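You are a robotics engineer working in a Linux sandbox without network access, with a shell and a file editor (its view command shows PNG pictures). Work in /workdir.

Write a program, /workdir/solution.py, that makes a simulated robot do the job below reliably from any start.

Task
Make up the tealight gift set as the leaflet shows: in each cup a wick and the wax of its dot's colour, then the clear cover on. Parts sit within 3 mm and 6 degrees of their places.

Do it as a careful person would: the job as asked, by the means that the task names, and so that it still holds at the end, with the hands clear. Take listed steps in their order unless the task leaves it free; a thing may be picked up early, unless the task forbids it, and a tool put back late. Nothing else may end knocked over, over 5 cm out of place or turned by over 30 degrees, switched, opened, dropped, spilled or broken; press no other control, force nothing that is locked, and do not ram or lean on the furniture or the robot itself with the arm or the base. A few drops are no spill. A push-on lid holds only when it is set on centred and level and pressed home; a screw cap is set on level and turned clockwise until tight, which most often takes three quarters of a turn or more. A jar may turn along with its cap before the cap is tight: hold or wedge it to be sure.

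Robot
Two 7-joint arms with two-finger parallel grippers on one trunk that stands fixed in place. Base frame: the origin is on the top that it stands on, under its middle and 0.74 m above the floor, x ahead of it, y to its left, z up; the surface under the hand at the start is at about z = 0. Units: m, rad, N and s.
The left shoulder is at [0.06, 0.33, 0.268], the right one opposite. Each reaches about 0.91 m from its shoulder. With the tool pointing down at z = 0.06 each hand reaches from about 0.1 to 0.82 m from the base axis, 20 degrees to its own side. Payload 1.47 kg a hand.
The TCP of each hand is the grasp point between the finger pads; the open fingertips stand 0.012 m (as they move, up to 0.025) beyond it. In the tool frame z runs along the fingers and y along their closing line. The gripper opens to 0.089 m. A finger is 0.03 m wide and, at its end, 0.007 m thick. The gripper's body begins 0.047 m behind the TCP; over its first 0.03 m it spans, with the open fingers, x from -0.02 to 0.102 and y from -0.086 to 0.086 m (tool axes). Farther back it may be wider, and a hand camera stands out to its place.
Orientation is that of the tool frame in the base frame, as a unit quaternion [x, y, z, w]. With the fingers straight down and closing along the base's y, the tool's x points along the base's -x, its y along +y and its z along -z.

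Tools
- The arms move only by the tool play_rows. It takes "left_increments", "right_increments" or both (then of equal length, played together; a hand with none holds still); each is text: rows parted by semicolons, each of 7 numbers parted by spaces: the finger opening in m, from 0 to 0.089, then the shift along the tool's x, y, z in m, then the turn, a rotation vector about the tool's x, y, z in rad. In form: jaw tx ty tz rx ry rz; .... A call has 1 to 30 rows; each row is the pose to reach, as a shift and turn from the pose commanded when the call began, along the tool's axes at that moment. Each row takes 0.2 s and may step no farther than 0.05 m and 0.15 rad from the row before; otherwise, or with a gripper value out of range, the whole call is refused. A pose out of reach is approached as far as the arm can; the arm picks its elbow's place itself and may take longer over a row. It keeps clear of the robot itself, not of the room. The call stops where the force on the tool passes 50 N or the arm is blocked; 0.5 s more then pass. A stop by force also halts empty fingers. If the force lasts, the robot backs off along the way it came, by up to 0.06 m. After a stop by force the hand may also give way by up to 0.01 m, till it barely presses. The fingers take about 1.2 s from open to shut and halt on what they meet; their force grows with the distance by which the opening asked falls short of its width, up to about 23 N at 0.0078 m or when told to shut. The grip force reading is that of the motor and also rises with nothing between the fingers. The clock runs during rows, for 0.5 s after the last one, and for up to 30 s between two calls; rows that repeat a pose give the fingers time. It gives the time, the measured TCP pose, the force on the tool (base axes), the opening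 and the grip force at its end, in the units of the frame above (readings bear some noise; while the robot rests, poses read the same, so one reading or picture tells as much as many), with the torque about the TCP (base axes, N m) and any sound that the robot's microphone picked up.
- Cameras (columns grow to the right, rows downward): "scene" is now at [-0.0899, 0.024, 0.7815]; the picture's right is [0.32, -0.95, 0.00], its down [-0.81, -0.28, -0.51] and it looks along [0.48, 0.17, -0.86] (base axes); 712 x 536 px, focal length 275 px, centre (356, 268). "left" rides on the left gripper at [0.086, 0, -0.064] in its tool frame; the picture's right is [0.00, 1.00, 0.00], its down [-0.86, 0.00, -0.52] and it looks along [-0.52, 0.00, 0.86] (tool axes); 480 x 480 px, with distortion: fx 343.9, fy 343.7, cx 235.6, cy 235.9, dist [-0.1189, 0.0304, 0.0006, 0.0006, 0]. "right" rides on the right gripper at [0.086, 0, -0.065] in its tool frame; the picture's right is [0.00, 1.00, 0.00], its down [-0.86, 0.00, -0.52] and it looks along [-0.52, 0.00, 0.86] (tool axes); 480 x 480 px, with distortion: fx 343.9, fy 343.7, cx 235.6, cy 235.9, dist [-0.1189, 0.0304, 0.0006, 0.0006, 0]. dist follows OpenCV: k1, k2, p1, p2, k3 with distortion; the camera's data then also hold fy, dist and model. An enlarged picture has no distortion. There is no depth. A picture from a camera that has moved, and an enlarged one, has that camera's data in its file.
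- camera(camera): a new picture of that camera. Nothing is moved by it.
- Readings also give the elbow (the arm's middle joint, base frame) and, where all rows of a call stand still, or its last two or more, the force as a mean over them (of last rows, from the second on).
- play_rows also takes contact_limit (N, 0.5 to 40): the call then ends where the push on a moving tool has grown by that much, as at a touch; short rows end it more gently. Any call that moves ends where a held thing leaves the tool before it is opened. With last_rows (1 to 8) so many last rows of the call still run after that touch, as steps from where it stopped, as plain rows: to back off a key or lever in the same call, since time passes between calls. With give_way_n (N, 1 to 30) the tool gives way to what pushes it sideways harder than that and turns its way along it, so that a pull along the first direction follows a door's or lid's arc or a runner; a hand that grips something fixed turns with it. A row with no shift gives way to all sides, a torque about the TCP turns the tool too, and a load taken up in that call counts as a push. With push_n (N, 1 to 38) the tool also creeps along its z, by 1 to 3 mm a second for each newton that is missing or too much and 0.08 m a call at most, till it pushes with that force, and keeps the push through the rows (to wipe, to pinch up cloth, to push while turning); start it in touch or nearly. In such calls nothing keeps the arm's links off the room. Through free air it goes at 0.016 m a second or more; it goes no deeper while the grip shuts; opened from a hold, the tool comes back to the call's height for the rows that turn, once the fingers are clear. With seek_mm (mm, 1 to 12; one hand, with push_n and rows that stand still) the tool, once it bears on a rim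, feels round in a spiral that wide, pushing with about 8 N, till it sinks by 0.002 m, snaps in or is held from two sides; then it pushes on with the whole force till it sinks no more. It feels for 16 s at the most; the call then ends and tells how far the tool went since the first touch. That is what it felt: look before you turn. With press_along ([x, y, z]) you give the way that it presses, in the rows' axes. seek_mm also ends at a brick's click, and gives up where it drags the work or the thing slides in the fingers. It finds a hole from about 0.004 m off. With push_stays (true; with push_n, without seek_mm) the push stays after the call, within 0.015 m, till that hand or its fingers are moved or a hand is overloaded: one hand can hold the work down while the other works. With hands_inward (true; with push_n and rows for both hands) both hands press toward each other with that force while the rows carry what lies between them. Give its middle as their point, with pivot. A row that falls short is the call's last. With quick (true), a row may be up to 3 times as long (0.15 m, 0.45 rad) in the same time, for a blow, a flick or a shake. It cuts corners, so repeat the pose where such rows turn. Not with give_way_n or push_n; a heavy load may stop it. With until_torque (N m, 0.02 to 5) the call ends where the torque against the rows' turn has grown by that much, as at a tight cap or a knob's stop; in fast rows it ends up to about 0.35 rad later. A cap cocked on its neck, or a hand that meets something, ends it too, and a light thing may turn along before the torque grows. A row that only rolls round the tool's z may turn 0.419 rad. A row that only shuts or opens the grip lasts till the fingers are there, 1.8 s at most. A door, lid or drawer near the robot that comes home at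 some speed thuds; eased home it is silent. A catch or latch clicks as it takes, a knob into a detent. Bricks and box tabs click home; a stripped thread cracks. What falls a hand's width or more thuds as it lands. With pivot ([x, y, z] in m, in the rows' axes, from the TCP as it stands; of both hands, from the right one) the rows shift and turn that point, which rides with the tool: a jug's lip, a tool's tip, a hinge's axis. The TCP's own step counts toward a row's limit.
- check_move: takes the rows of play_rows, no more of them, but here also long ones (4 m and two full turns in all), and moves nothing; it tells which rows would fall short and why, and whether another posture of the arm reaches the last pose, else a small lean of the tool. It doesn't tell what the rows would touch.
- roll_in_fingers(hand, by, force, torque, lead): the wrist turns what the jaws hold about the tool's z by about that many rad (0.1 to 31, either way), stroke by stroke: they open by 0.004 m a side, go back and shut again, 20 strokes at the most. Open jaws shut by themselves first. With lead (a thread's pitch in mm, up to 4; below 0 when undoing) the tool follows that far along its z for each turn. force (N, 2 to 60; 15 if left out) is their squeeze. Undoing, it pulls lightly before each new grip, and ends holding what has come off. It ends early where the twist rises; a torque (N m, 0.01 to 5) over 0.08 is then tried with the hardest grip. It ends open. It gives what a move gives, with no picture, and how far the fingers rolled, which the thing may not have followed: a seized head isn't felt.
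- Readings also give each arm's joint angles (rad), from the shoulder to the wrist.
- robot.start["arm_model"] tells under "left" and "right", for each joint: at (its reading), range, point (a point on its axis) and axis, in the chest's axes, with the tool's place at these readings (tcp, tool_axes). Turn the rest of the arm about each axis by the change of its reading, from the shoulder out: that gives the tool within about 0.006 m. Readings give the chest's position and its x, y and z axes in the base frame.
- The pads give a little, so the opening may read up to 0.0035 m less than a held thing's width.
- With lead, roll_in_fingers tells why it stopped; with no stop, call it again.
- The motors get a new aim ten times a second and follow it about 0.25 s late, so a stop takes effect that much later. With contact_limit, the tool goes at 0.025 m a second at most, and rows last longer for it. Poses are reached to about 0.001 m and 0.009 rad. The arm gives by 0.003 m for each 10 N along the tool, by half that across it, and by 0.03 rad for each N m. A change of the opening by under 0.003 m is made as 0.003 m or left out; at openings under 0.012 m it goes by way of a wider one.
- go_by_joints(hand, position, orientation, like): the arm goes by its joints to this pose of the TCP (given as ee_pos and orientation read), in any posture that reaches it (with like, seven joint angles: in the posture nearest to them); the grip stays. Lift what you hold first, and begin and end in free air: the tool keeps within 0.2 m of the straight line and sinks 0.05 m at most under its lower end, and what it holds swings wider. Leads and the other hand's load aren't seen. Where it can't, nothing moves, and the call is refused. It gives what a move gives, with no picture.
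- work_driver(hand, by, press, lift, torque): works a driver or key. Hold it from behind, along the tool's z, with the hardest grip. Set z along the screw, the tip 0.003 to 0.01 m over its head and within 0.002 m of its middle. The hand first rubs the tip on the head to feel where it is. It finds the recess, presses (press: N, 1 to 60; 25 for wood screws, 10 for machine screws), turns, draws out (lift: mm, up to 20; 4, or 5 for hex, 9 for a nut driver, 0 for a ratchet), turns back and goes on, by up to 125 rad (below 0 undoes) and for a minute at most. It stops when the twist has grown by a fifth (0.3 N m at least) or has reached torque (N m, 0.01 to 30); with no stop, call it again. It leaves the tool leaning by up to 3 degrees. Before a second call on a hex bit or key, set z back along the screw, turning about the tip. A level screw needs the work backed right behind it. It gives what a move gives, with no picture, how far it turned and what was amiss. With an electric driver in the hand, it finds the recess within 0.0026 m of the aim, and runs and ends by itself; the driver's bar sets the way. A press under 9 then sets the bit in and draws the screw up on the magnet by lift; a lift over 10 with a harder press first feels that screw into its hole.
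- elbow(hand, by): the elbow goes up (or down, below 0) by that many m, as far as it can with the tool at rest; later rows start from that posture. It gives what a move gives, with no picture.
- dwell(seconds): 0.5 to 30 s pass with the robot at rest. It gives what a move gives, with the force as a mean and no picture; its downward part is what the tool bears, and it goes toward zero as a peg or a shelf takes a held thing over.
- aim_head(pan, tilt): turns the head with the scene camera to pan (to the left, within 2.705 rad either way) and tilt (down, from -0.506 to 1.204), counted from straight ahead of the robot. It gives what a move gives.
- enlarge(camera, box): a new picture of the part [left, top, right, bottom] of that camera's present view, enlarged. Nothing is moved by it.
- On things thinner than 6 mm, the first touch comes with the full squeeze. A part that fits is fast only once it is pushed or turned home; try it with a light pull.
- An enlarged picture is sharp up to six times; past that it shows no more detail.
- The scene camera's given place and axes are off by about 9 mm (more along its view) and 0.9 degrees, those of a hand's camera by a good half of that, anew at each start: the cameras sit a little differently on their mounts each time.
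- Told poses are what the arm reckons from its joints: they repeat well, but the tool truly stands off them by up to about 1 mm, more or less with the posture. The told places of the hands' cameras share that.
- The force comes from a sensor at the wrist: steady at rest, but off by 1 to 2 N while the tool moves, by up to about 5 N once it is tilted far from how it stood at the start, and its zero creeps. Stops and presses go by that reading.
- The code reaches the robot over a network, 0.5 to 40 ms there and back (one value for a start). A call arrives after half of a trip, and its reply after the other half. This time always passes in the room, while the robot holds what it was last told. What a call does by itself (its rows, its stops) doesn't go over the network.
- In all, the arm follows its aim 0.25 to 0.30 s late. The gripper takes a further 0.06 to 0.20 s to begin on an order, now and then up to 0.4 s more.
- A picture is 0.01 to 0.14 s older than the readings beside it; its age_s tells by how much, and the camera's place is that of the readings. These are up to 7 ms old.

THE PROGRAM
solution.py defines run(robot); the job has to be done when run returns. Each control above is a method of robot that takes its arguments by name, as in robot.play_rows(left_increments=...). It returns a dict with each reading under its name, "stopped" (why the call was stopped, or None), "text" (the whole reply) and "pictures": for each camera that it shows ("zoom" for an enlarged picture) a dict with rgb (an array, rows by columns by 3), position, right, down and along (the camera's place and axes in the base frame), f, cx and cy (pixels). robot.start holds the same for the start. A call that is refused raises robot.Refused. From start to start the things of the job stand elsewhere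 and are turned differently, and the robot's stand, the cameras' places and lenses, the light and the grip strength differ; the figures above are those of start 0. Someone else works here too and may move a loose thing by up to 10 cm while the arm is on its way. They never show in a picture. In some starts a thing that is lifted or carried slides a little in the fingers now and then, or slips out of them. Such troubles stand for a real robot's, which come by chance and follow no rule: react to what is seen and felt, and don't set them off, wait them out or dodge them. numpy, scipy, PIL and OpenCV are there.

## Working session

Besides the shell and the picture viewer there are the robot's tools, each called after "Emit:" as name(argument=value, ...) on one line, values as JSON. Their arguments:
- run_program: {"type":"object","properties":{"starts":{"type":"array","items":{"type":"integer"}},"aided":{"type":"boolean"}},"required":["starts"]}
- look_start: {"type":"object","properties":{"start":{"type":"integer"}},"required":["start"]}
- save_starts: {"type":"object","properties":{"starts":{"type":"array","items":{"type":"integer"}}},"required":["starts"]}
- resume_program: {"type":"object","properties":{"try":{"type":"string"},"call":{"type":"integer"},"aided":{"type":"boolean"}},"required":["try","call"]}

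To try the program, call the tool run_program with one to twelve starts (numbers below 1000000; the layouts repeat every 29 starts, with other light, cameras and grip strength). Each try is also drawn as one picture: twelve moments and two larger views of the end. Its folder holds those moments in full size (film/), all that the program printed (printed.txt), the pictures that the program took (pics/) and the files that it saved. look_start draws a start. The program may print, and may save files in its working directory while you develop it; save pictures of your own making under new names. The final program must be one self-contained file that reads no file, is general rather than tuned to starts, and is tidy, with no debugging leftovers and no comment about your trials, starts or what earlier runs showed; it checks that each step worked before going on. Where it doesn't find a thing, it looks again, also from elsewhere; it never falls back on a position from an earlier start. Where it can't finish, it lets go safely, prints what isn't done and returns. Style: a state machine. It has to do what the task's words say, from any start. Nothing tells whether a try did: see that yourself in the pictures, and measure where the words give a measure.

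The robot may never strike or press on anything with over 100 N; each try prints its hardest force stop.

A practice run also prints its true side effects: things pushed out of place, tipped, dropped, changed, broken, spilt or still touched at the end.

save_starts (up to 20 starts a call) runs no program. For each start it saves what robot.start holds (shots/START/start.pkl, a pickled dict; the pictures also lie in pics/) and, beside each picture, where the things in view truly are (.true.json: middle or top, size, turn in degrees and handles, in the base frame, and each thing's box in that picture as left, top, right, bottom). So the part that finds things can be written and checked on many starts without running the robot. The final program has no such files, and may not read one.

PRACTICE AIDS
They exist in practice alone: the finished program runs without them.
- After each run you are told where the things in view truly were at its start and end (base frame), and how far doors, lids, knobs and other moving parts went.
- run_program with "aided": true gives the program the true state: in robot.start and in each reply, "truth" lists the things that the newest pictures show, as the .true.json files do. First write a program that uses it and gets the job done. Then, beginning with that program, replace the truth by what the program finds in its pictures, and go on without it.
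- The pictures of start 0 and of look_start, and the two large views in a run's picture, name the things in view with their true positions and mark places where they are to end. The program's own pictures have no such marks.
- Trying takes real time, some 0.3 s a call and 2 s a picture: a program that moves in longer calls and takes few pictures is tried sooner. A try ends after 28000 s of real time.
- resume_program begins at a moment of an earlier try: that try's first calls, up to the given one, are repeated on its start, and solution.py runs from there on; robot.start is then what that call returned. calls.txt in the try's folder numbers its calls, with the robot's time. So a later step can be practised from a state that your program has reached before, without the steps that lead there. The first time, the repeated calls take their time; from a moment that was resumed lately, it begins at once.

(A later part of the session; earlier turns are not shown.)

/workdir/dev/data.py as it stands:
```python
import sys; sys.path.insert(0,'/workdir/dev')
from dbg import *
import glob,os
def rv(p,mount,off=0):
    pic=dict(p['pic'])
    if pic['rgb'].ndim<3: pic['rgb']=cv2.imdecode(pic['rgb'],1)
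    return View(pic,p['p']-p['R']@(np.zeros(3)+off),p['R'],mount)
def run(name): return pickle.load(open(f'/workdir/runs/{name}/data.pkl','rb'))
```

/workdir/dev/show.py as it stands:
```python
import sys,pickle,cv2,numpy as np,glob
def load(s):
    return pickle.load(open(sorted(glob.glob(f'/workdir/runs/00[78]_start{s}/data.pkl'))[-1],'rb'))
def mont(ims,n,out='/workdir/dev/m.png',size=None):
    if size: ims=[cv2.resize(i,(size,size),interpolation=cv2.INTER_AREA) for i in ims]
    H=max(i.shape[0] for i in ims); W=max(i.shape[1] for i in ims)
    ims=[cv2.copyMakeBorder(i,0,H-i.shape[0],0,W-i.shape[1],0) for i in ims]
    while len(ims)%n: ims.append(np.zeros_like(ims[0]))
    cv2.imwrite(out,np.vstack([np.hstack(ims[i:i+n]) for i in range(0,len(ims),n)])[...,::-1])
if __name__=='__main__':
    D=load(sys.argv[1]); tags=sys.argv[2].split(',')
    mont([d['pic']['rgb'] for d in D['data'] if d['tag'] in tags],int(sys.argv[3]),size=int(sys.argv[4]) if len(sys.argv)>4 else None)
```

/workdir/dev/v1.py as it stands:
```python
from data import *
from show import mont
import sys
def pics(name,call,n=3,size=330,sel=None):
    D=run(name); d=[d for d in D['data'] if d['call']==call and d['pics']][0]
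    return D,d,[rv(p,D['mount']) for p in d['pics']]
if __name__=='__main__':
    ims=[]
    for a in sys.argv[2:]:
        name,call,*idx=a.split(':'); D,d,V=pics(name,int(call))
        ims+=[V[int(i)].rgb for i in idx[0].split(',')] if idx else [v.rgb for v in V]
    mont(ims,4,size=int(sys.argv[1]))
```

Emit:
resume_program(try="029_start305", call=233, aided=true)

```text
start 305: the program ran to its end; ended at 952 s after 338 calls; force stops 0; side effects: none; picture: runs/030_start305/film.png
truly, at the start (base frame, m): tealight holder middle [0.338, 0.289, 0.012], turned 164.0 degrees; deep metal cup middle [0.387, 0.4, 0.01], turned 19.0 degrees; waxed wick middle [0.376, 0.662, 0.028], turned 103.0 degrees; pressed wax blank middle [0.34, -0.029, 0.021], turned 19.0 degrees; waxed wick middle [0.338, 0.65, 0.028], turned -8.0 degrees; pressed wax blank middle [0.278, -0.015, 0.021], turned 63.0 degrees; deep metal cup middle [0.423, 0.501, 0.019], turned 5.0 degrees; pressed wax blank middle [0.238, 0.09, 0.021], turned -36.0 degrees; deep metal cup middle [0.363, 0.563, 0.019], turned 91.0 degrees; waxed wick middle [0.421, 0.637, 0.028], turned 38.0 degrees; pressed wax blank middle [0.345, 0.158, 0.016], turned 8.0 degrees; clear cover middle [0.412, 0.02, 0.032], turned -90.0 degrees; cup board middle [0.323, 0.56, 0.005], turned -89.0 degrees; gift set leaflet middle [0.608, 0.354, 0.133], turned -88.0 degrees; wax board middle [0.336, 0.021, 0.005], turned -90.0 degrees; folded teal t-shirt middle [0.379, -0.279, 0.029], turned -89.0 degrees
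truly, at the end (base frame, m): tealight holder middle [0.324, 0.288, 0.012], turned 166.0 degrees; deep metal cup middle [0.393, 0.267, 0.031], turned 31.0 degrees; pressed wax blank middle [0.34, -0.029, 0.021], turned 19.0 degrees; deep metal cup middle [0.349, 0.277, 0.026], turned 101.0 degrees; pressed wax blank middle [0.278, -0.015, 0.021], turned 63.0 degrees; deep metal cup middle [0.298, 0.289, 0.026], turned -150.0 degrees; pressed wax blank middle [0.238, 0.09, 0.021], turned -36.0 degrees; deep metal cup middle [0.25, 0.301, 0.026], turned 49.0 degrees; pressed wax blank middle [0.345, 0.158, 0.016], turned 8.0 degrees; clear cover middle [0.412, 0.02, 0.032], turned -90.0 degrees; cup board middle [0.323, 0.56, 0.005], turned -89.0 degrees; gift set leaflet middle [0.608, 0.354, 0.133], turned -88.0 degrees; wax board middle [0.336, 0.021, 0.005], turned -90.0 degrees
the cup at the pink dot: there is no clear way
the cup at the pink dot: no such part is in sight
the cup at the pink dot: no such part is in sight
CAP
calls 338 real 864
```

```bash
cd /workdir/dev && grep -v "^\[recover" ../runs/030_start305/log.txt | cut -c1-300 | head -60; python3 v1.py 400 029_start305:223 2>&1 | tail -1; grep "^\[" ../runs/029_start305/log.txt | tail -n 7
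```

```text
[survey] ('cup', 0) call 2 clock 369 real 4 cpu 1
   holder [ 0.3239  0.2832  2.9071 -0.0005] 0.631 [([0.324, 0.288, 0.012], 166.0)]
[inspect] ('cup', 0) call 35 clock 414 real 59 cpu 8
   examined ('cup', 0) 0.681 None None 
   examined ('cup', 1) 0.666 <cup [349.  276.8  26.2] up[ 0.02 -0.01  1.  ] t1 s0.85 err[-0.  -0.2  0.2] t0> [ 0.5877 -0.6307  0.811 ] 
   examined ('cup', 2) 0.665 <cup [298.8 289.   26.2] up[ 0.01 -0.    1.  ] t1 s0.87 err[ 0.8 -0.   0.2] t0> [-0.0533 -0.097   0.9585] 
   examined ('cup', 3) 0.622 <cup [249.7 300.8  25.9] up[ 0.02 -0.02  1.  ] t1 s0.84 err[-0.3 -0.2 -0.1] t0> [ 0.4386 -0.3217  0.951 ] 
[take_stock] ('cup', 0) call 68 clock 458 real 118 cpu 16
   close look <cup [112.1 338.2  20.3] up[0.99 0.13 0.01] t89 s0.50> <cup [116.  338.4  18.1] up[ 0.75  0.13 -0.65] t130 s0.44> 
   no route [ 0.1129 -0.1586  0.1914] [-0.0278 -0.1943  0.1912] 
   travel to [-0.0278 -0.1943  0.1912] left [-0.1914 -0.2343  0.1908 -0.3433 -0.0012 -1.355 ] q [-1.08 -0.37  1.87  1.58  0.6   1.43  1.63] plan [ 1.57  0.15  0.24  2.02 -0.32  0.86 -1.98]
  !! SETBACK there is no clear way w 0.0884
[survey] ('cup', 0) call 83 clock 512 real 216 cpu 66
   twisted [-1.08  -0.368  1.869  1.585  0.604  1.431  1.63 ] 
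   holder [ 0.3236  0.2829  2.9073 -0.0005] 0.554 [([0.324, 0.288, 0.012], 166.0)]
[inspect] ('cup', 0) call 118 clock 551 real 266 cpu 73
   examined ('cup', 0) 0.799 None None 
   examined ('cup', 1) 0.737 <cup [349.  276.8  26.4] up[0.01 0.01 1.  ] t1 s0.86 err[-0.  -0.2  0.4] t0> [ 0.743  -0.5608  0.8556] 
   examined ('cup', 2) 0.735 <cup [298.7 289.3  26.2] up[0.02 0.   1.  ] t1 s0.86 err[0.7 0.3 0.2] t0> [ 0.0602 -0.0846  0.7111] 
   examined ('cup', 3) 0.837 <cup [249.6 300.7  25.9] up[0.01 0.   1.  ] t1 s0.83 err[-0.4 -0.3 -0.1] t0> [ 0.679  -0.4287  0.2841] 
[take_stock] ('cup', 0) call 150 clock 593 real 321 cpu 80
   close look <cup [515.8 544.4  20.7] up[-1.    0.02 -0.06] t93 s0.45> <cup [510.8 543.   22.3] up[-0.93 -0.03 -0.36] t111 s0.44> 
   close look <cup [ 117.5 -331.9   30. ] up[ 1.    0.02 -0.09] t95 s0.36> <cup [ 116.4 -337.7   22.2] up[ 0.94 -0.14 -0.32] t109 s0.47> 
[search_holder] ('cup', 0) call 164 clock 652 real 432 cpu 137
   on holder [<cup [421.1 268.2  42.9] up[-0.88  0.47  0.02] t89 s0.44>, <cup [421.2 267.6  39.1] up[-0.89  0.43  0.13] t82 s0.43>, <cup [422.6 140.7  51.9] up[0.91 0.38 0.15] t81 s0.40>, <cup [420.1 281.5  17.9] up[0.22 0.41 0.88] t28 s0.40>] 
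      loose 9 missing ['cup'] ['<teal [345.8 157.   16.1] up[0.01 0.25 0.97] t15 s0.93 err[ 0.8 -1.   0.1] t17>']
  !! SETBACK no such part is in sight w 0.0884
[survey] ('cup', 0) call 178 clock 683 real 472 cpu 148
   holder [ 0.3238  0.2833  2.9066 -0.0003] 0.647 [([0.324, 0.288, 0.012], 166.0)]
[inspect] ('cup', 0) call 206 clock 715 real 514 cpu 155
   examined ('cup', 0) 0.744 None None 
   examined ('cup', 1) 0.696 <cup [348.8 276.4  26.4] up[ 0.01 -0.    1.  ] t1 s0.87 err[-0.2 -0.6  0.4] t0> [ 0.7319 -0.652   0.9275] 
   examined ('cup', 2) 0.767 <cup [298.8 289.2  26.6] up[ 0.01 -0.    1.  ] t1 s0.86 err[0.8 0.2 0.6] t0> [ 0.2016 -0.0784  0.7125] 
   examined ('cup', 3) 0.826 <cup [250.1 300.7  26.4] up[ 0.01 -0.    1.  ] t0 s0.83 err[ 0.1 -0.3  0.4] t0> [ 0.9606 -0.4408  0.2979] 
[take_stock] ('cup', 0) call 238 clock 756 real 566 cpu 162
   close look <cup [431.1 246.4  22. ] up[-0.95  0.16 -0.28] t106 s0.52> <cup [421.5 256.   21.4] up[ 0.97 -0.21 -0.15] t99 s0.51> 
   close look <cup [526.7 161.4  21.1] up[-0.99 -0.06 -0.11] t96 s0.49> <cup [526.1 161.3  16.9] up[-0.89 -0.24 -0.39] t113 s0.27> 
[search_holder] ('cup', 0) call 251 clock 809 real 653 cpu 204
   on holder [<cup [422.2 263.7  30.2] up[-0.91  0.39  0.12] t83 s0.43>, <cup [406.9 251.6  18. ] up[ 0.35 -0.33  0.88] t29 s0.43>, <cup [406.9 251.4  17.9] up[ 0.35 -0.32  0.88] t28 s0.42>, <cup [377.4 292.5  20.4] up[0.04 0.65 0.76] t41 s0.42>] 
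      loose 9 missing ['cup'] ['<teal [345.9 158.3  17.1] up[-0.02  0.32  0.95] t18 s0.91 err[0.9 0.3 1.1] t17>']
  !! SETBACK no such part is in sight w 0.0884
[survey] ('cup', 0) call 266 clock 839 real 691 cpu 215
   holder [ 0.3238  0.2833  2.9062 -0.    ] 0.596 [([0.324, 0.288, 0.012], 166.0)]
[inspect] ('cup', 0) call 294 clock 867 real 729 cpu 222
   examined ('cup', 0) 0.780 None None 
   examined ('cup', 1) 0.683 <cup [348.8 276.9  26.2] up[ 0.01 -0.01  1.  ] t1 s0.86 err[-0.2 -0.1  0.2] t0> [ 0.5645 -0.5624  0.7458] 
   examined ('cup', 2) 0.760 <cup [298.8 289.4  26.4] up[ 0.02 -0.    1.  ] t1 s0.86 err[0.8 0.4 0.4] t0> [ 0.1269 -0.0944  0.6491] 
   examined ('cup', 3) 0.790 <cup [249.8 300.9  26.1] up[ 0.01 -0.    1.  ] t0 s0.85 err[-0.2 -0.1  0.1] t0> [ 0.9705 -0.4714  0.4507] 
[take_stock] ('cup', 0) call 326 clock 908 real 780 cpu 228
   close look <cup [129.9 314.1  19. ] up[-0.55 -0.01  0.84] t33 s0.40> <cup [126.5 320.2  30.5] up[ 0.76 -0.07 -0.65] t131 s0.51> 
   close look <cup [111.4 338.2  21.4] up[ 0.98  0.16 -0.15] t98 s0.49> <cup [114.6 331.5  15.3] up[ 0.75  0.08 -0.66] t131 s0.46> 
[search_holder] ('cup', 0) call 338 clock 952 real 864 cpu 276
IndexError: list index out of range
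[insert] ('cup', 0) call 209 clock 327 real 459 cpu 100
[verify] ('cup', 0) call 221 clock 353 real 509 cpu 100
[recover] ('cup', 0) call 231 clock 363 real 522 cpu 102
[survey] ('cup', 0) call 233 clock 366 real 524 cpu 102
[inspect] ('cup', 0) call 264 clock 400 real 567 cpu 107
[take_stock] ('cup', 0) call 296 clock 440 real 617 cpu 113
[search_holder] ('cup', 0) call 317 clock 512 real 738 cpu 170
```

```bash
cd /workdir; wc -l src/*.py; cat dev/build.py; ls dev | head -80; ls | head -60
```

```text
   165 src/a_head.py
   205 src/b_view.py
   123 src/c_holder.py
   193 src/d_parts.py
   143 src/e_edges.py
    83 src/f_wicks.py
   255 src/g_room.py
   160 src/k_arm.py
   357 src/l_plan.py
   566 src/m_machine.py
  2250 total
import glob,sys
parts=sorted(glob.glob('/workdir/src/[a-y]_*.py'))
txt=''.join(open(p).read() for p in parts)
open('/workdir/dev/sol.py','w').write(txt)
if len(sys.argv)>1:
    extra=''.join(open(p).read() for p in sys.argv[1:] if p!='-')
    open('/workdir/solution.py','w').write(txt+extra)
base.py
build.py
cal.pkl
cal2.pkl
collect.py
data.py
dbg.py
drop.py
e1.py
e10.py
e2.py
e21.py
e22.py
e23.py
e3.py
e4.py
e5.py
e6.py
e7.py
e8.py
e9.py
ed.py
exp.py
held.pkl
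inj.py
kin.py
lg.py
m.png
m1.png
m2.png
m3.png
mkres.py
mont.py
out.txt
res.py
scene1.pkl
scene10.pkl
scene11.pkl
scene13.pkl
scene15.pkl
scene21.pkl
scene22.pkl
scene24.pkl
scene25.pkl
scene27.pkl
scene28.pkl
scene9.pkl
show.py
sol.py
sol_old.py
spy.py
src_bak1
src_bak2
src_bak3
src_bak4
src_bak5
src_bak6
src_bak7
src_bak8
summ.py
t1.py
t146.py
t166.py
t2.py
t21.py
t22.py
t23.py
t24.py
t25.py
t26.py
t27.py
t28.py
t29.py
t3.py
t30.py
t31.py
t32.py
t33.py
t4.py
t5.py
dev
pics
runs
shots
solution.py
src
start0
```

```bash
cd /workdir; sed -n 1,420p src/m_machine.py
```

```text
# ---------------------------------------------------------------- the state machine

LAYERS = ("cup", "wick", "wax")
SEAT_LEVEL = {"cup": POCKET_FLOOR, "wick": POCKET_FLOOR + CUP_FLOOR, "wax": POCKET_FLOOR + CUP_FLOOR, "cover": POCKET_FLOOR}
# For each layer: how high over its seat a part first meets something, the push in N, and how far short it may stop.
INSERTION = {"cup": (0.008, 7, 0.002), "wick": (0.003, 2, 0.004), "wax": (0.038, 3, 0.008), "cover": (0.008, 9, 0.002)}
SURE = {**dict.fromkeys(SIZES, 0.6), "wick": 0.56}
PLAIN_WICK = 0.7
MOST_SETBACKS, MOST_RELAYS = 12, 6
TWISTED = 1.75


class Setback(Exception):
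    """Something didn't work out; once the hand is clear the machine goes on with the state `then`, or a new survey."""

    def __init__(self, trouble, then=None):
        super().__init__(trouble)
        self.then = then


def require(condition, trouble, then=None):
    if not condition:
        raise Setback(trouble, then)


def settled(part):
    """A measured part, set exactly upright or exactly on the table or a board where it nearly is."""
    if part.kind != "cover" and part.tilt < (0.25 if part.kind == "wick" else 0.2):
        part = replace(part, foot=part.middle - UP * SIZES[part.kind][1] / 2, axes=np.eye(3))
    gap = BOARD_TOP * (part.lowest > BOARD_TOP / 2) - part.lowest
    return part.shifted(UP * gap) if abs(gap) < 0.003 else part


def squeezed(part):
    """A part in the tool frame, as the closing pads leave it: centred between them and square to them."""
    height = SIZES[part.kind][1]
    if part.kind == "cover":
        face = part.axes[:, np.abs(part.axes[1]).argmax()]
        axes = turn(np.cross(face * np.sign(face[1]), [0, 1, 0])) @ part.axes
        return replace(part, foot=part.middle * [1, 0, 1] - axes[:, 2] * height / 2, axes=axes)
    if endwise(part):
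        return replace(part, foot=part.foot * [1, 0, 1], axes=rot("z", np.pi * (part.up[1] < 0)) @ ACROSS)
    axes = rot("y", np.arctan2(part.up[0], part.up[2])) @ rot("z", np.pi * (part.axes[1, 1] < 0))
    return replace(part, foot=part.top * [1, 0, 1] - axes[:, 2] * height, axes=axes)


def lowered(views, level):
    """Views in which what rests on a level appears to rest on the table."""
    return [view.within(UP * level, np.eye(3)) for view in views]


def on_holder(part):
    return part.lowest > BOARD_TOP + 0.003


def measure(views, guess):
    """A loose part near a guess, as the views show it."""
    level = (guess.lowest - BOARD_TOP / 2) * on_holder(guess)
    views, guess = lowered(views, level), guess.shifted(-UP * level)
    if guess.kind == "cover":
        part = fit_cover(views, guess)
    elif guess.kind == "wick":
        part = fit_wick(views, guess)
    else:
        part = fit_round(views, guess.kind, guess.middle[:2])
        part.score *= looks_like(views, part)
    return settled(part.shifted(UP * level))


def measure_seated(views, seat):
    """The part that is on a seat, as the views show it; None if there is none."""
    hidden = SEAT_LEVEL["cup"] + SIZES["cup"][1] if seat.kind in WAXES else PLATFORM_TOP + 0.002
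    twist, least_score = (0.02, 0.34) if seat.kind == "cover" else (0.08, 0.5)
    part = refit([view.above(hidden) for view in views], seat, 0.002, twist)
    bare_cup = seat.kind == "cream" and blotchiness(views, seat) > 0.07
    return part if part.score > least_score and has_colour(views, part) and not bare_cup else None


def sits_well(part, seat):
    return np.linalg.norm(part.middle - seat.middle) < 0.003 and part.tilt < (0.05 if seat.kind == "cover" else 0.08)


def candidates(views, kind, area, taken, level=0.0):
    """What may be loose parts of a kind within an area and on or just over a level, likeliest first."""
    low = lowered(views, level)
    if kind == "cover":
        guesses = [Part(kind, *frame_of(pose)) for pose in cover_guesses(low, area, taken)]
    elif kind == "wick":
        guesses = wick_guesses(low, area, 14 if len(views) > 2 else 4, taken)
    else:
        guesses = [Part(kind, np.r_[spot, 0]) for spot in round_spots(low, kind, area, 3 if kind in WAXES[:3] else 10)]
    return sorted((measure(views, guess.shifted(UP * level)) for guess in guesses), key=lambda part: -part.score)


class Machine:
    """Each state is a method that does one thing, checks it and returns the next state."""

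    def __init__(self, robot):
        self.robot, self.arm, self.scene = robot, Arm(robot, "left"), Scene()
        self.planner = Planner(self.arm, self.scene)
        self.mount, self.sweep, self.sweeps, self.looked_at = np.zeros(6), [], 0, []
        self.colours, self.steps, self.step, self.begun = None, [], None, set()
        self.part = self.held = self.goal = None
        self.setbacks, self.relays = Counter(), Counter()

    def run(self):
        state = self.make_room
        while state and self.setbacks[self.step] <= MOST_SETBACKS + 2:
            try:
                state = state()
            except (Setback, self.robot.Refused, ValueError, IndexError, cv2.error) as trouble:
                print(f"{self.describe(self.step)}: {trouble}")
                self.setbacks[self.step] += 1
                then = getattr(trouble, "then", None) or (self.survey if self.sweeps else self.make_room)
                state = partial(self.recover, then if self.setbacks[self.step] <= MOST_SETBACKS else self.finish)
        undone = [self.describe(step) for step in self.steps if step not in self.scene.seated]
        print("The gift set is made up." if self.steps and not undone else f"Not done: {', '.join(undone) or 'everything'}.")

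    # ---- helpers

    def describe(self, step):
        if step is None:
            return "looking round"
        return "the cover" if step[0] == "cover" else f"the {step[0]} at the {self.colours[step[1]]} dot"

    def kind(self, step):
        return self.colours[step[1]] if step[0] == "wax" else step[0]

    def seat(self, step):
        """Where a step's part belongs."""
        along = 0 if step[0] == "cover" else POCKET_X[step[1]]
        return Part(self.kind(step), np.array([along, 0, SEAT_LEVEL[step[0]]])).out_of(*frame_of(self.scene.holder))

    def load(self):
        """The held part in the base frame."""
        return self.held.out_of(self.arm.place, self.arm.axes)

    def spheres(self, opening=None):
        """The hand as it is, or at another opening while it is empty, and its load."""
        if self.held:
            return np.vstack([hand_spheres(self.arm.width), part_spheres(self.held)])
        return hand_spheres(opening or self.arm.width)

    def snap(self, box=None):
        """A view of the hand camera, or an enlarged one of a box of its picture."""
        if box:
            picture = self.robot.enlarge(camera="left", box=box)["pictures"]["zoom"]
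        else:
            self.arm.read(self.robot.dwell(seconds=0.5))
            picture = self.robot.camera(camera="left")["pictures"]["left"]
        view = View(picture, self.arm.place, self.arm.axes, self.mount)
        return view.without(hull_points(self.load())) if self.held else view

    def snap_between_fingers(self, box):
        return self.snap(box).within(self.arm.place, self.arm.axes).whole()

    def moved(self, ran):
        require(ran, "the move was cut short")

    def rise(self):
        """Lifts the hand high over the middle of the table."""
        arm = self.arm
        self.moved(arm.shift(UP * max(0.2 - arm.place[2], 0)))
        self.moved(arm.glide(np.array([np.clip(arm.place[0], 0.3, 0.36), min(arm.place[1], 0.65), 0.33])))
        arm.raise_elbow()

    def travel(self, goal):
        """Takes the hand to a pose on a clear way, after easing the arm where it has wound itself up."""
        require(goal.joints is not None, "no pose of the hand is clear and in reach")
        self.goal = goal
        self.arm.raise_elbow()
        if abs(self.arm.joints[2]) > TWISTED:
            self.note("twisted", self.arm.joints)
            self.rise()
            self.moved(self.arm.swing(self.arm.easy_joints()))
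        route = self.planner.route(goal, self.spheres())
        if route is None:
            self.note("no route", self.arm.place, goal.place)
            self.rise()
            route = self.planner.route(goal, self.spheres())
        require(route is not None, "there is no clear way")
        self.moved(self.arm.follow(*self.planner.path(route)))
        self.arm.raise_elbow()
        require(not self.held or self.has_hold(), "the part slipped out")

    def view_from(self, pose):
        self.travel(pose)
        if not self.held and self.arm.jaw < WIDE_OPEN:
            self.arm.grip(WIDE_OPEN)
        return self.snap()

    def look(self, point, distance=0.2, details=(), yaws=None):
        """Two views of a point from different sides, and for each of the details two enlarged ones."""
        views, enlarged = [], [[] for _ in details]
        for _ in range(2):
            views.append(self.view_from(self.planner.viewpoint(point, self.spheres(WIDE_OPEN), views, distance, yaws)))
            for detail, pair in zip(details, enlarged):
                pair.append(self.snap(views[-1].box_round(detail, 0.036)))
        return views, enlarged

    def closely(self, guess):
        """A loose part near a guess as two views from close by show it, and those views."""
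        if guess.kind == "cover":
            broadside = flat_pose(guess)[2] + grid([-np.pi / 2, np.pi / 2], [0, -0.35, 0.35, -0.7, 0.7]).sum(1)
            views, enlarged = self.look(guess.middle, 0.25, yaws=broadside)
        else:
            views, enlarged = self.look(guess.middle, details=[guess.middle] * (guess.kind == "wick"))
        found = measure(views, guess)
        if guess.kind == "wick":
            found = refit(enlarged[0], measure(enlarged[0], found), 0.002, 0.08)
            found.score = (found.score + wick_likeness(enlarged[0], found.foot[None], found.axes[None], 0.0007)[0]) / 2
        elif guess.kind != "cover":
            found = replace(refit(views, found, 0.003, 0.2), score=found.score)
        return settled(found), views

    def has_hold(self):
        return abs(self.arm.width - pinch_width(self.held)) < (0.0017 if self.held.kind == "wick" else 0.002)

    def measure_held(self, view):
        """Measures anew how the part sits between the fingers, in an enlargement of the present view."""
        box = view.box_round(self.load().middle, 0.05 if self.held.kind == "cover" else 0.036)
        held = fit_held(self.snap_between_fingers(box), self.held)
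        self.note("held", self.held, held)
        require(self.has_hold(), "the part slipped out")
        require(held.score > 0.5, "the part doesn't show clearly between the fingers", self.set_down)
        self.held = held

    def let_go(self):
        """Opens the fingers a little and draws them away, upward in their own plane."""
        self.arm.grip(release_opening(self.held.kind))
        self.held, closing = None, self.arm.axes[:, 1]
        self.moved(self.arm.shift(0.05 * unit(UP - closing * closing[2])))

    def is_new(self, part):
        """Whether a find is neither a known part nor a picture on something tall."""
        clear = min(solid(np.r_[part.middle[:2], 0.055]) for solid in self.scene.obstacles) > -0.01
        rivals = self.scene.loose + [other for other in self.scene.parts() if other.kind == part.kind]
        core = np.linspace(part.foot, part.top, 20)
        return clear and all(distance_to(other, part.middle) > 0.006 and distance_to(other, core).min() > 0 for other in rivals)

    def adopt(self, finds):
        """Adds the best of some finds to the loose parts, as far as they are sure, new and wanted."""
        for part in sorted(finds, key=lambda part: -part.score):
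            if part.score > SURE[part.kind] and self.missing(part.kind) > 0 and self.is_new(part):
                self.scene.loose.append(part)

    def confirm(self, guesses, looks):
        """Looks closely at the likeliest guesses at missing parts, and round them for wicks; adopts what proves true."""
        def visits(part, since=0):
            return sum(np.linalg.norm(part.middle - spot) < 0.012 for spot in self.looked_at[since:])

        earlier = len(self.looked_at)
        while guesses and len(self.looked_at) < earlier + looks:
            guesses.sort(key=lambda part: part.score - 0.15 * visits(part))
            guess = guesses.pop()
            if guess.score > FAINT and self.missing(guess.kind) > 0 and self.is_new(guess) and not visits(guess, earlier):
                found, views = self.closely(guess)
                self.note("close look", guess, found)
                self.looked_at.append(guess.middle)
                self.adopt([found])
                guesses += self.wicks_in(views, guess.middle[:2] + [[-0.09], [0.09]])

    def wicks_in(self, views, area):
        if self.missing("wick") <= 0:
            return []
        return candidates([view.past(self.scene.obstacles) for view in views], "wick", area, self.taken)

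    def taken(self, points):
        return np.min([solid(points) - 0.003 for solid in self.scene.known()] + [solid(points) for solid in self.scene.obstacles], 0) < 0.001

    def missing(self, kind):
        wanted = sum(self.kind(step) == kind for step in self.steps if step not in self.scene.seated)
        return wanted - sum(part.kind == kind for part in self.scene.loose + [self.held] if part)

    def map_obstacles(self):
        wood, known = wood_tones(self.sweep), self.scene.known()
        self.scene.boards = find_boards(self.sweep, wood)
        self.scene.obstacles = find_obstacles(self.sweep, wood, lambda points: np.min([solid(points) for solid in known], 0))

    def examine(self, pocket):
        """Looks at a pocket, or for None at the cover's seat, and records what sits there; a wick that is askew counts as loose."""
        steps = [step for step in self.steps if step[1] == pocket and step[0] in self.begun]
        middle = self.seat(steps[-1]).middle
        views, enlarged = self.look(middle, 0.24) if pocket is None else self.look(middle, details=[middle])
        holder, share = follow_holder(views, self.scene.holder, [i for i in self.scene.empty_pockets() if i != pocket])
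        if share > 0.3:
            self.scene.holder = holder
        self.scene.loose = [part for part in self.scene.loose if np.linalg.norm(part.middle - middle) > 0.02]
        hidden = False
        for step in reversed(steps):
            seat = self.seat(step)
            part = seat if hidden else measure_seated(enlarged[0] if enlarged else views, seat)
            self.note("examined", step, share, part, part and (part.middle - seat.middle) * 1000)
            self.scene.seated.pop(step, None)
            if part and sits_well(part, seat):
                self.scene.seated[step] = part.into(*frame_of(self.scene.holder))
                hidden |= part.kind in WAXES
            elif part and part.kind == "wick" and part.score > SURE["wick"]:
                self.scene.loose.append(part)

    # ---- states

    def make_room(self):
        """Parks the right arm high up and lifts the left hand over the table."""
        right = Arm(self.robot, "right")
        right.read(self.robot.elbow(hand="right", by=0.3))
        right.shift([-0.03, 0, 0.1])
        self.moved(right.swing(np.array([0.1, -0.6, 0, 1.6, 0, 0.9, np.clip(right.joints[6], -2.5, 2.5)])))
        self.rise()
        return self.survey

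    def survey(self):
        """Sweeps the camera over the table, each time along another path, and finds the holder."""
        if self.held and self.held.kind == "cover":
            self.set_down()
        axes = pointing(np.pi / 2 + np.pi * (self.sweeps // 2 % 2), 0.45)
        stations = [(0.38 - 0.11 * ((i + self.sweeps) % 2), y, 0.29) for i, y in enumerate(np.linspace(-0.2, 0.7, 10))]
        self.sweep, self.sweeps = [], self.sweeps + 1
        for station in stations[::1 if self.arm.place[1] < 0.25 else -1]:
            places = (station - axes @ CAMERA_PLACE)[None]
            pose = self.planner.easiest(places, axes[None], self.scene.crowding(self.spheres(WIDE_OPEN), places, axes[None], 0.01))
            if pose.joints is not None:
                self.sweep.append(self.view_from(pose))
        pose = find_holder(self.sweep)
        if self.colours is None:
            require(pose is not None, "the holder is not in sight")
            self.scene.holder = pose
            return self.calibrate
        guesses = [self.scene.holder] + ([] if pose is None else [np.r_[pose, 0]])
        fits = [follow_holder(facing_views(self.sweep, guess[:2]), guess, self.scene.empty_pockets()) for guess in guesses]
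        holder, share = max(fits, key=lambda fit: fit[1])
        self.note("holder", holder, share)
        require(share > 0.33, "the holder is not in sight")
        self.scene.holder = holder
        return self.inspect if self.begun else self.take_stock

    def calibrate(self):
        """Looks at the empty holder from all round, and at the fingers, to fit the camera's mount; reads the dots."""
        views = [view for view in self.sweep if holder_guesses(view)]
        self.map_obstacles()
        middle = placed(self.scene.holder, UP * 0.02)
        for yaw, lean in ((1.2, 0.5), (1.2, 0.0), (2.9, 0.1), (4.5, 0.0), (4.5, 0.5)):
            pose = self.planner.viewpoint(middle, self.spheres(WIDE_OPEN), (), 0.19, yaw + np.array([0, -0.4, 0.4]), lean + np.array([0, 0.3, -0.3]))
            if pose.joints is not None:
                views.append(self.view_from(pose))
        self.arm.grip(0.04)
        fingers = self.snap_between_fingers(views[-1].box_round(self.arm.place + 0.012 * self.arm.axes[:, 2], 0.042))
        mount = self.mount.copy()
        holder, share = calibrate(views, fingers, self.arm.width, self.mount, self.scene.holder)
        colours = [colour_at(views, dot) for dot in placed(holder, DOTS)]
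        self.note("calibrated", holder, self.mount, share, colours)
        if share < 0.55 or set(colours) != set(WAXES):
            self.mount[:] = mount
            raise Setback("the holder and its dots don't read clearly")
        self.scene.holder, self.colours = np.r_[holder, 0], colours
        pockets = np.argsort(columns(placed(holder, POCKETS))).tolist()
        self.steps = [*product(LAYERS, pockets), ("cover", None)]
        return self.take_stock

    def inspect(self):
        """Looks again at what has been assembled."""
        for pocket in [None] if "cover" in self.begun else range(4):
            self.examine(pocket)
        return self.take_stock

    def take_stock(self):
        """Finds the loose parts in the sweep; what it shows only faintly gets a closer look."""
        self.scene.loose, guesses = [part for part in self.scene.loose if part.kind == "wick"], []
        for kind in ("cover", *WAXES, "cup"):
            if self.missing(kind) > 0:
                guesses += [part for part in candidates(self.sweep, kind, WORK_AREA, self.taken)
                            if self.scene.to_holder(part.middle * [1, 1, 0]) > 0]
                self.adopt(part for part in guesses if part.kind == kind)
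        self.map_obstacles()
        if self.held:
            return self.choose
        guesses += self.wicks_in(self.sweep, WORK_AREA)
        self.adopt(part for part in guesses if part.score > PLAIN_WICK)
        self.confirm(guesses, 7)
        return self.search_holder if any(self.missing(kind) > 0 for kind in SIZES) else self.choose

    def search_holder(self):
        """Looks on and beside the holder for the parts that are still missing."""
        holder = self.scene.holder
        views = [view for x in (-0.05, 0.05) for view in self.look(placed(holder, [x, 0, 0.03]), 0.22)[0]]
        guesses = [part for kind in SIZES if self.missing(kind) > 0 for level in (0, 0.016, 0.028, 0.04)
                   for part in candidates(views, kind, holder[:2] + [[-0.14], [0.14]], lambda points: columns(points) < 0, level)]
        self.note("on holder", sorted(guesses, key=lambda part: -part.score)[:4])
        self.confirm([part for part in guesses if part.score > 0.5], 3)
        return self.choose

    def choose(self):
        """Takes up the first step that isn't done, and a part for it; what has strayed onto the holder comes first."""
        self.step = next((step for step in self.steps if step not in self.scene.seated), None)
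        if self.step is None:
            return self.finish
        if self.held:
            return self.carry
        parts = [part for part in self.scene.loose if on_holder(part)]
        parts = parts or sorted((part for part in self.scene.loose if part.kind == self.kind(self.step)), key=lambda part: part.tilt)
        require(parts, "no such part is in sight")
        self.part = parts[self.setbacks[self.step] // 2 % len(parts)]
        return self.grasp if self.part.kind == "wick" and on_holder(self.part) else self.locate

    def locate(self):
        """Measures the chosen part from close by."""
        found = self.closely(self.part)[0]
        self.scene.loose.remove(self.part)
        self.note("located", found)
        require(found.score > SURE[found.kind], "the part is not where it was")
        self.scene.loose.append(found)
        self.part = found
        return self.grasp

    def grasp(self):
        """Takes the part and lifts it."""
        arm, part = self.arm, self.part
        pose = self.planner.picking(part, self.seat(self.step))
```

```bash
cd /workdir; sed -n 420,570p src/m_machine.py; cat src/a_head.py
```

```text
        pose = self.planner.picking(part, self.seat(self.step))
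        require(pose.joints is not None, "there is no room to take the part", self.drag if part.kind == "cover" else None)
        self.note("pick", pose.place, pose.axes[:, 2], pose.cost, part.into(pose.place, pose.axes))
        arm.grip(approach_opening(part.kind))
        self.travel(self.planner.beside(pose, -APPROACH * pose.axes[:, 2]))
        self.goal = pose
        shift, likeness = level_shift(self.snap(), part, 0.004)
        self.note("shift", shift, likeness)
        self.scene.loose.remove(part)
        require(likeness > (0.3 if part.kind == "cover" else 0.42), "the part has been moved")
        self.moved(arm.glide(pose.place + shift - 0.035 * pose.axes[:, 2], pose.axes))
        arm.glide(pose.place + shift, pose.axes, contact_limit=3)
        require(np.linalg.norm(arm.place - pose.place - shift) < 0.003, "the fingers met something")
        if part.kind == "wick" and part.tilt > 1.45 and not endwise(part.into(arm.place, arm.axes)):
            arm.shift(UP * -0.003, step=0.001, contact_limit=2.5)
            self.note("sunk", arm.place - pose.place - shift)
        self.held = squeezed(part.shifted(shift).into(arm.place, arm.axes))
        arm.grip(max(pinch_width(self.held) - 0.005, 0))
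        require(self.has_hold(), "the fingers missed the part")
        self.begun.add(self.step[0])
        self.moved(arm.shift(UP * 0.02))
        self.moved(arm.shift(-0.04 * arm.axes[:, 2]))
        require(self.has_hold(), "the part slipped out")
        return self.carry

    def drag(self):
        """Draws the cover clear of what it lies against: the shut fingers press on it, or dip into it if it lies on its label."""
        arm, part = self.arm, self.part
        hollow = part.tilt > 2.4
        pose, way = self.planner.dragging(part, 0.02 * hollow)
        self.note("drag", pose.place, pose.axes, pose.cost, way)
        require(pose.joints is not None, "there is no room to draw the cover clear")
        arm.grip(0)
        self.travel(self.planner.beside(pose, UP * APPROACH))
        self.goal = pose
        self.moved(arm.glide(pose.place + UP * 0.03, pose.axes))
        arm.glide(pose.place - UP * 0.005, pose.axes, contact_limit=3)
        self.note("pressed", arm.place - pose.place)
        require(arm.place[2] < pose.place[2] + 0.008, "the fingers met something")
        arm.shift(way, step=0.004, **({"contact_limit": 6} if hollow else arm.pressing(4)))
        self.note("dragged", arm.place - pose.place)
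        self.moved(arm.shift(UP * 0.06))
        return self.survey

    def carry(self):
        """Brings the held part over its seat, and measures both in the same place."""
        seat = self.seat(self.step)
        pose = self.planner.seating(seat, self.held)
        if pose.joints is None:
            return self.set_down
        view = self.view_from(self.planner.hovering(pose, seat, self.held, self.spheres()))
        holder, share = follow_holder([view], self.scene.holder, self.scene.empty_pockets())
        self.note("holder", holder, share)
        require(share > 0.4, "the holder has been moved")
        self.scene.holder = holder
        self.measure_held(view)
        return self.insert

    def insert(self):
        """Lowers the held part onto its seat and lets go."""
        arm, seat, (entry, push, short) = self.arm, self.seat(self.step), INSERTION[self.step[0]]
        axes = upright_along(self.load().up).T @ arm.axes
        if seat.kind == "cover":
            axes = rot("z", wrap(2 * (self.scene.holder[2] - flat_pose(self.load())[2])) / 2) @ axes
        aim = place = seat.foot - axes @ self.held.foot
        fingers = hand_spheres(arm.width)
        short += max(PLATFORM_TOP - (place[2] + fingers[:, :3] @ axes[2] - fingers[:, 3]).min(), 0)
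        if seat.kind in WAXES:
            tip = placed(self.scene.holder, self.scene.seated["wick", self.step[1]].top)
            aim = place + (tip - seat.foot) * [1, 1, 0]
        self.moved(arm.glide(aim + UP * (HOVER_LEVEL - seat.foot[2]), axes))
        for _ in range(2):
            self.moved(arm.glide(aim + UP * (entry + 0.005), axes, contact_limit=3))
        threaded = seat.kind not in WAXES or (arm.glide(aim + UP * (entry - 0.008), axes, step=0.003, contact_limit=push)
                                              and arm.glide(place + UP * (entry - 0.017), axes, step=0.003, contact_limit=push))
        if threaded:
            arm.glide(place - UP * 0.002, axes, step=0.003, contact_limit=push)
        self.note("inserted", arm.place - place, aim - place)
        require(self.has_hold(), "the part slipped out")

        def stuck():
            return self.load().foot[2] - seat.foot[2] > short

        if stuck() and seat.kind in ("cup", "cover"):
            self.measure_held(self.snap())
            require(self.load().tilt < 0.08, "the part has swung in the fingers", self.carry)
            for easing in ({"give_way_n": 2}, {"seek_mm": 4})[:1 + self.setbacks[self.step] // 2]:
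                if stuck():
                    arm.play(np.zeros((6, 6)), **arm.pressing(8), **easing)
                    self.note("sought", easing, arm.place - place)
        require(self.has_hold() and not stuck(), "the part doesn't go in", (self.carry, self.set_down)[self.setbacks[self.step] % 2])
        self.let_go()
        return self.verify

    def verify(self):
        """Checks that the part sits on its seat."""
        self.examine(self.step[1])
        askew = any(on_holder(part) for part in self.scene.loose)
        require(self.step in self.scene.seated, "the part doesn't sit right", self.choose if askew else None)
        self.planner.shunned.clear()
        return self.choose

    def set_down(self):
        """Leaves the held part on a free spot, from where it can be taken anew."""
        pose = self.planner.setting_down(self.planner.rests(self.load()), self.held)
        require(pose.joints is not None, "there is no room to set the part down")
        self.note("set down", pose.place, pose.axes[:, 2], pose.cost, self.held.out_of(pose.place, pose.axes))
        self.travel(self.planner.beside(pose, UP * 0.05))
        self.moved(self.arm.glide(pose.place + UP * 0.012, pose.axes))
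        self.arm.glide(pose.place - UP * 0.008, pose.axes, step=0.002, contact_limit=2)
        self.note("touched", self.arm.place - pose.place)
        part = self.held.out_of(pose.place, pose.axes)
        self.let_go()
        if part.kind != "cover" and part.tilt < 0.8:
            part = Part(part.kind, np.r_[part.foot[:2], part.lowest])
        self.scene.loose.append(part)
        self.part = part
        self.relays[self.step] += 1
        require(self.relays[self.step] <= MOST_RELAYS, "the part can't be taken so that it goes on its seat", self.finish)
        return self.locate if self.step and part.kind == self.kind(self.step) else self.choose

    def recover(self, then):
        """Gets the hand clear after a setback."""
        if self.goal:
            self.planner.shunned.append(self.goal)
        if self.held and not self.has_hold():
            self.held, then = None, then if then == self.finish else self.survey
        if not self.held:
            self.arm.grip(min(max(self.arm.jaw, self.arm.width + 0.008), WIDE_OPEN))
        if self.arm.place[2] < 0.1:
            self.arm.shift(UP * 0.03)
            self.arm.shift(UP * 0.01 - 0.03 * self.arm.axes[:, 2])
        return then

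    def finish(self):
        """Sets down what is still held and takes the hand away."""
        if self.held:
            self.set_down()
        places, axes = np.array([[0.3, 0.3, 0.32]]), pointing(np.pi)[None]
        self.travel(self.planner.easiest(places, axes, np.zeros(1)))

    def note(self, *args):
        pass


def run(robot):
    Machine(robot).run()
"""Makes up the tealight gift set: four cups, four wicks, four waxes, then the clear cover.

The left hand does the work and finds everything with its own camera, whose mount is
calibrated on the holder. Lengths are in metres, in the base frame unless noted.
"""
from collections import Counter
from copy import copy
from dataclasses import dataclass, field, replace
from functools import cached_property, partial
from itertools import combinations, product

import cv2
import numpy as np
from scipy import ndimage
from scipy.optimize import least_squares
from scipy.spatial.transform import Rotation

UP = np.array([0.0, 0.0, 1.0])

# Holder, in its own frame: x along the row of pockets, the dots on the -y side.
POCKET_X = 0.051 * (np.arange(4) - 1.5)
POCKET_RADIUS, POCKET_EDGE, POCKET_FLOOR = 0.0211, 0.0223, 0.016
DOT_Y, DOT_RADIUS, DOT_TOP = -0.0344, 0.0065, 0.016
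BASE_OUTLINE, LEDGE_TOP = (0.110, -0.0418, 0.0319), 0.015
PLATFORM_OUTLINE, PLATFORM_TOP = (0.102, -0.024, 0.024), 0.0236

# Parts: half width and height. A wax goes by the name of its colour.
WAXES = ("pink", "purple", "teal", "cream")
SIZES = {"cup": (0.0202, 0.019), "wick": (0.0075, 0.038), "cover": (0.0264, 0.046),
         **{colour: (0.018, 0.024) for colour in WAXES}}
CUP_MOUTH, CUP_THROAT, CUP_FLOOR, CHAMFER = 0.0193, 0.0186, 0.003, 0.001
STEM_RADIUS, DISC_HEIGHT, COLLAR_RADIUS, COLLAR_TOP, HOLE_RADIUS = 0.0012, 0.0011, 0.00175, 0.005, 0.002
COVER_HALF_LENGTH, LABEL_HALF_LENGTH = 0.1045, 0.025
BOARD_TOP = 0.009

WORK_AREA = np.array([[0.05, -0.40], [0.64, 0.80]])


# ---------------------------------------------------------------- geometry

def unit(v):
    return v / np.maximum(np.linalg.norm(v, axis=-1, keepdims=True), 1e-12)


def wrap(angle):
    return (angle + np.pi) % (2 * np.pi) - np.pi


def rot(axis, angle):
    v = np.zeros(np.shape(angle) + (3,))
    v[..., "xyz".index(axis)] = angle
    return Rotation.from_rotvec(v).as_matrix()


def turn(rotvec):
    return Rotation.from_rotvec(rotvec).as_matrix()


def grid(*ranges):
    return np.stack(np.meshgrid(*ranges, indexing="ij"), -1).reshape(-1, len(ranges))


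def circle(centre, radius, count):
    """Points and tangents of a level circle."""
    a = np.linspace(0, 2 * np.pi, count, endpoint=False)
    return centre + radius * np.c_[np.cos(a), np.sin(a), 0 * a], np.c_[-np.sin(a), np.cos(a), 0 * a]


def segment(a, b, count):
    a, b = np.array(a, float), np.array(b, float)
    return a + (b - a) * np.linspace(0.06, 0.94, count)[:, None], np.tile(unit(b - a), (count, 1))


def rectangle(half_x, y0, y1, z):
    c = [(-half_x, y0, z), (half_x, y0, z), (half_x, y1, z), (-half_x, y1, z)]
    return join(segment(c[i], c[(i + 1) % 4], 12 if i % 2 else 28) for i in range(4))


def join(curves):
    return tuple(np.concatenate(part) for part in zip(*curves))


def frame_of(pose):
    """Origin and axes of a flat thing at the pose (x, y, yaw), or (x, y, yaw, z)."""
    cos, sin = np.cos(pose[2]), np.sin(pose[2])
    return np.array([pose[0], pose[1], sum(pose[3:])]), np.array([[cos, -sin, 0], [sin, cos, 0], [0, 0, 1]])


def placed(pose, points):
    origin, axes = frame_of(pose)
    return np.asarray(points) @ axes.T + origin


def local(pose, points):
    origin, axes = frame_of(pose)
    return (points - origin) @ axes


def upright_along(axis):
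    """The least turn that takes UP to each axis."""
    tilt = np.arccos(np.clip(axis[..., 2:], -1, 1))
    return turn(unit(np.cross(UP, axis) + [1e-9, 0, 0]) * tilt)


def tilted(tilts, count):
    """Axes of a part at each tilt, toward `count` directions."""
    tilt, way = grid(tilts, np.linspace(0, 2 * np.pi, count, endpoint=False)).T
    return upright_along(np.c_[np.sin(tilt) * np.cos(way), np.sin(tilt) * np.sin(way), np.cos(tilt)])


@dataclass(eq=False)
class Part:
    """A part's pose: the middle of its underside, and axes with z its up and x the way the cover's label reads."""
    kind: str
    foot: np.ndarray
    axes: np.ndarray = field(default_factory=lambda: np.eye(3))
    score: float = 0.0

    @property
    def up(self):
        return self.axes[:, 2]

    @property
    def tilt(self):
        return np.arccos(np.clip(self.up[2], -1, 1))

    @property
    def top(self):
        return self.foot + self.up * SIZES[self.kind][1]

    @property
    def middle(self):
        return (self.foot + self.top) / 2

    @property
    def lowest(self):
        return self.foot[2] - foot_height(self.kind, self.axes)

    def shifted(self, by):
        return replace(self, foot=self.foot + by)

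    def out_of(self, place, axes):
        """The same part, taken from the frame (place, axes) into the frame that this is given in."""
        return replace(self, foot=place + axes @ self.foot, axes=axes @ self.axes)

    def into(self, place, axes):
        return replace(self, foot=(self.foot - place) @ axes, axes=axes.T @ self.axes)


def hull_points(part):
    """Points whose hull holds a part, with a little to spare."""
    radius, height = SIZES[part.kind]
    if part.kind == "cover":
        points = grid(*(np.array([-1, 1]) * (half + 0.002) for half in (COVER_HALF_LENGTH, radius)), [0, height])
    else:
        points = np.vstack([circle(UP * z, radius + 0.002, 12)[0] for z in (-0.002, height)])
    return points @ part.axes.T + part.foot


def foot_height(kind, axes):
    """Height of the foot over the lowest point, for parts with these axes."""
    (radius, height), (along, across, rise) = SIZES[kind], np.moveaxis(axes[..., 2, :], -1, 0)
    lean = np.hypot(along, across)
    sag = COVER_HALF_LENGTH * np.abs(along) + radius * np.abs(across) if kind == "cover" else radius * lean
    return np.maximum(sag, (STEM_RADIUS * lean if kind == "wick" else sag) - height * rise)
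```

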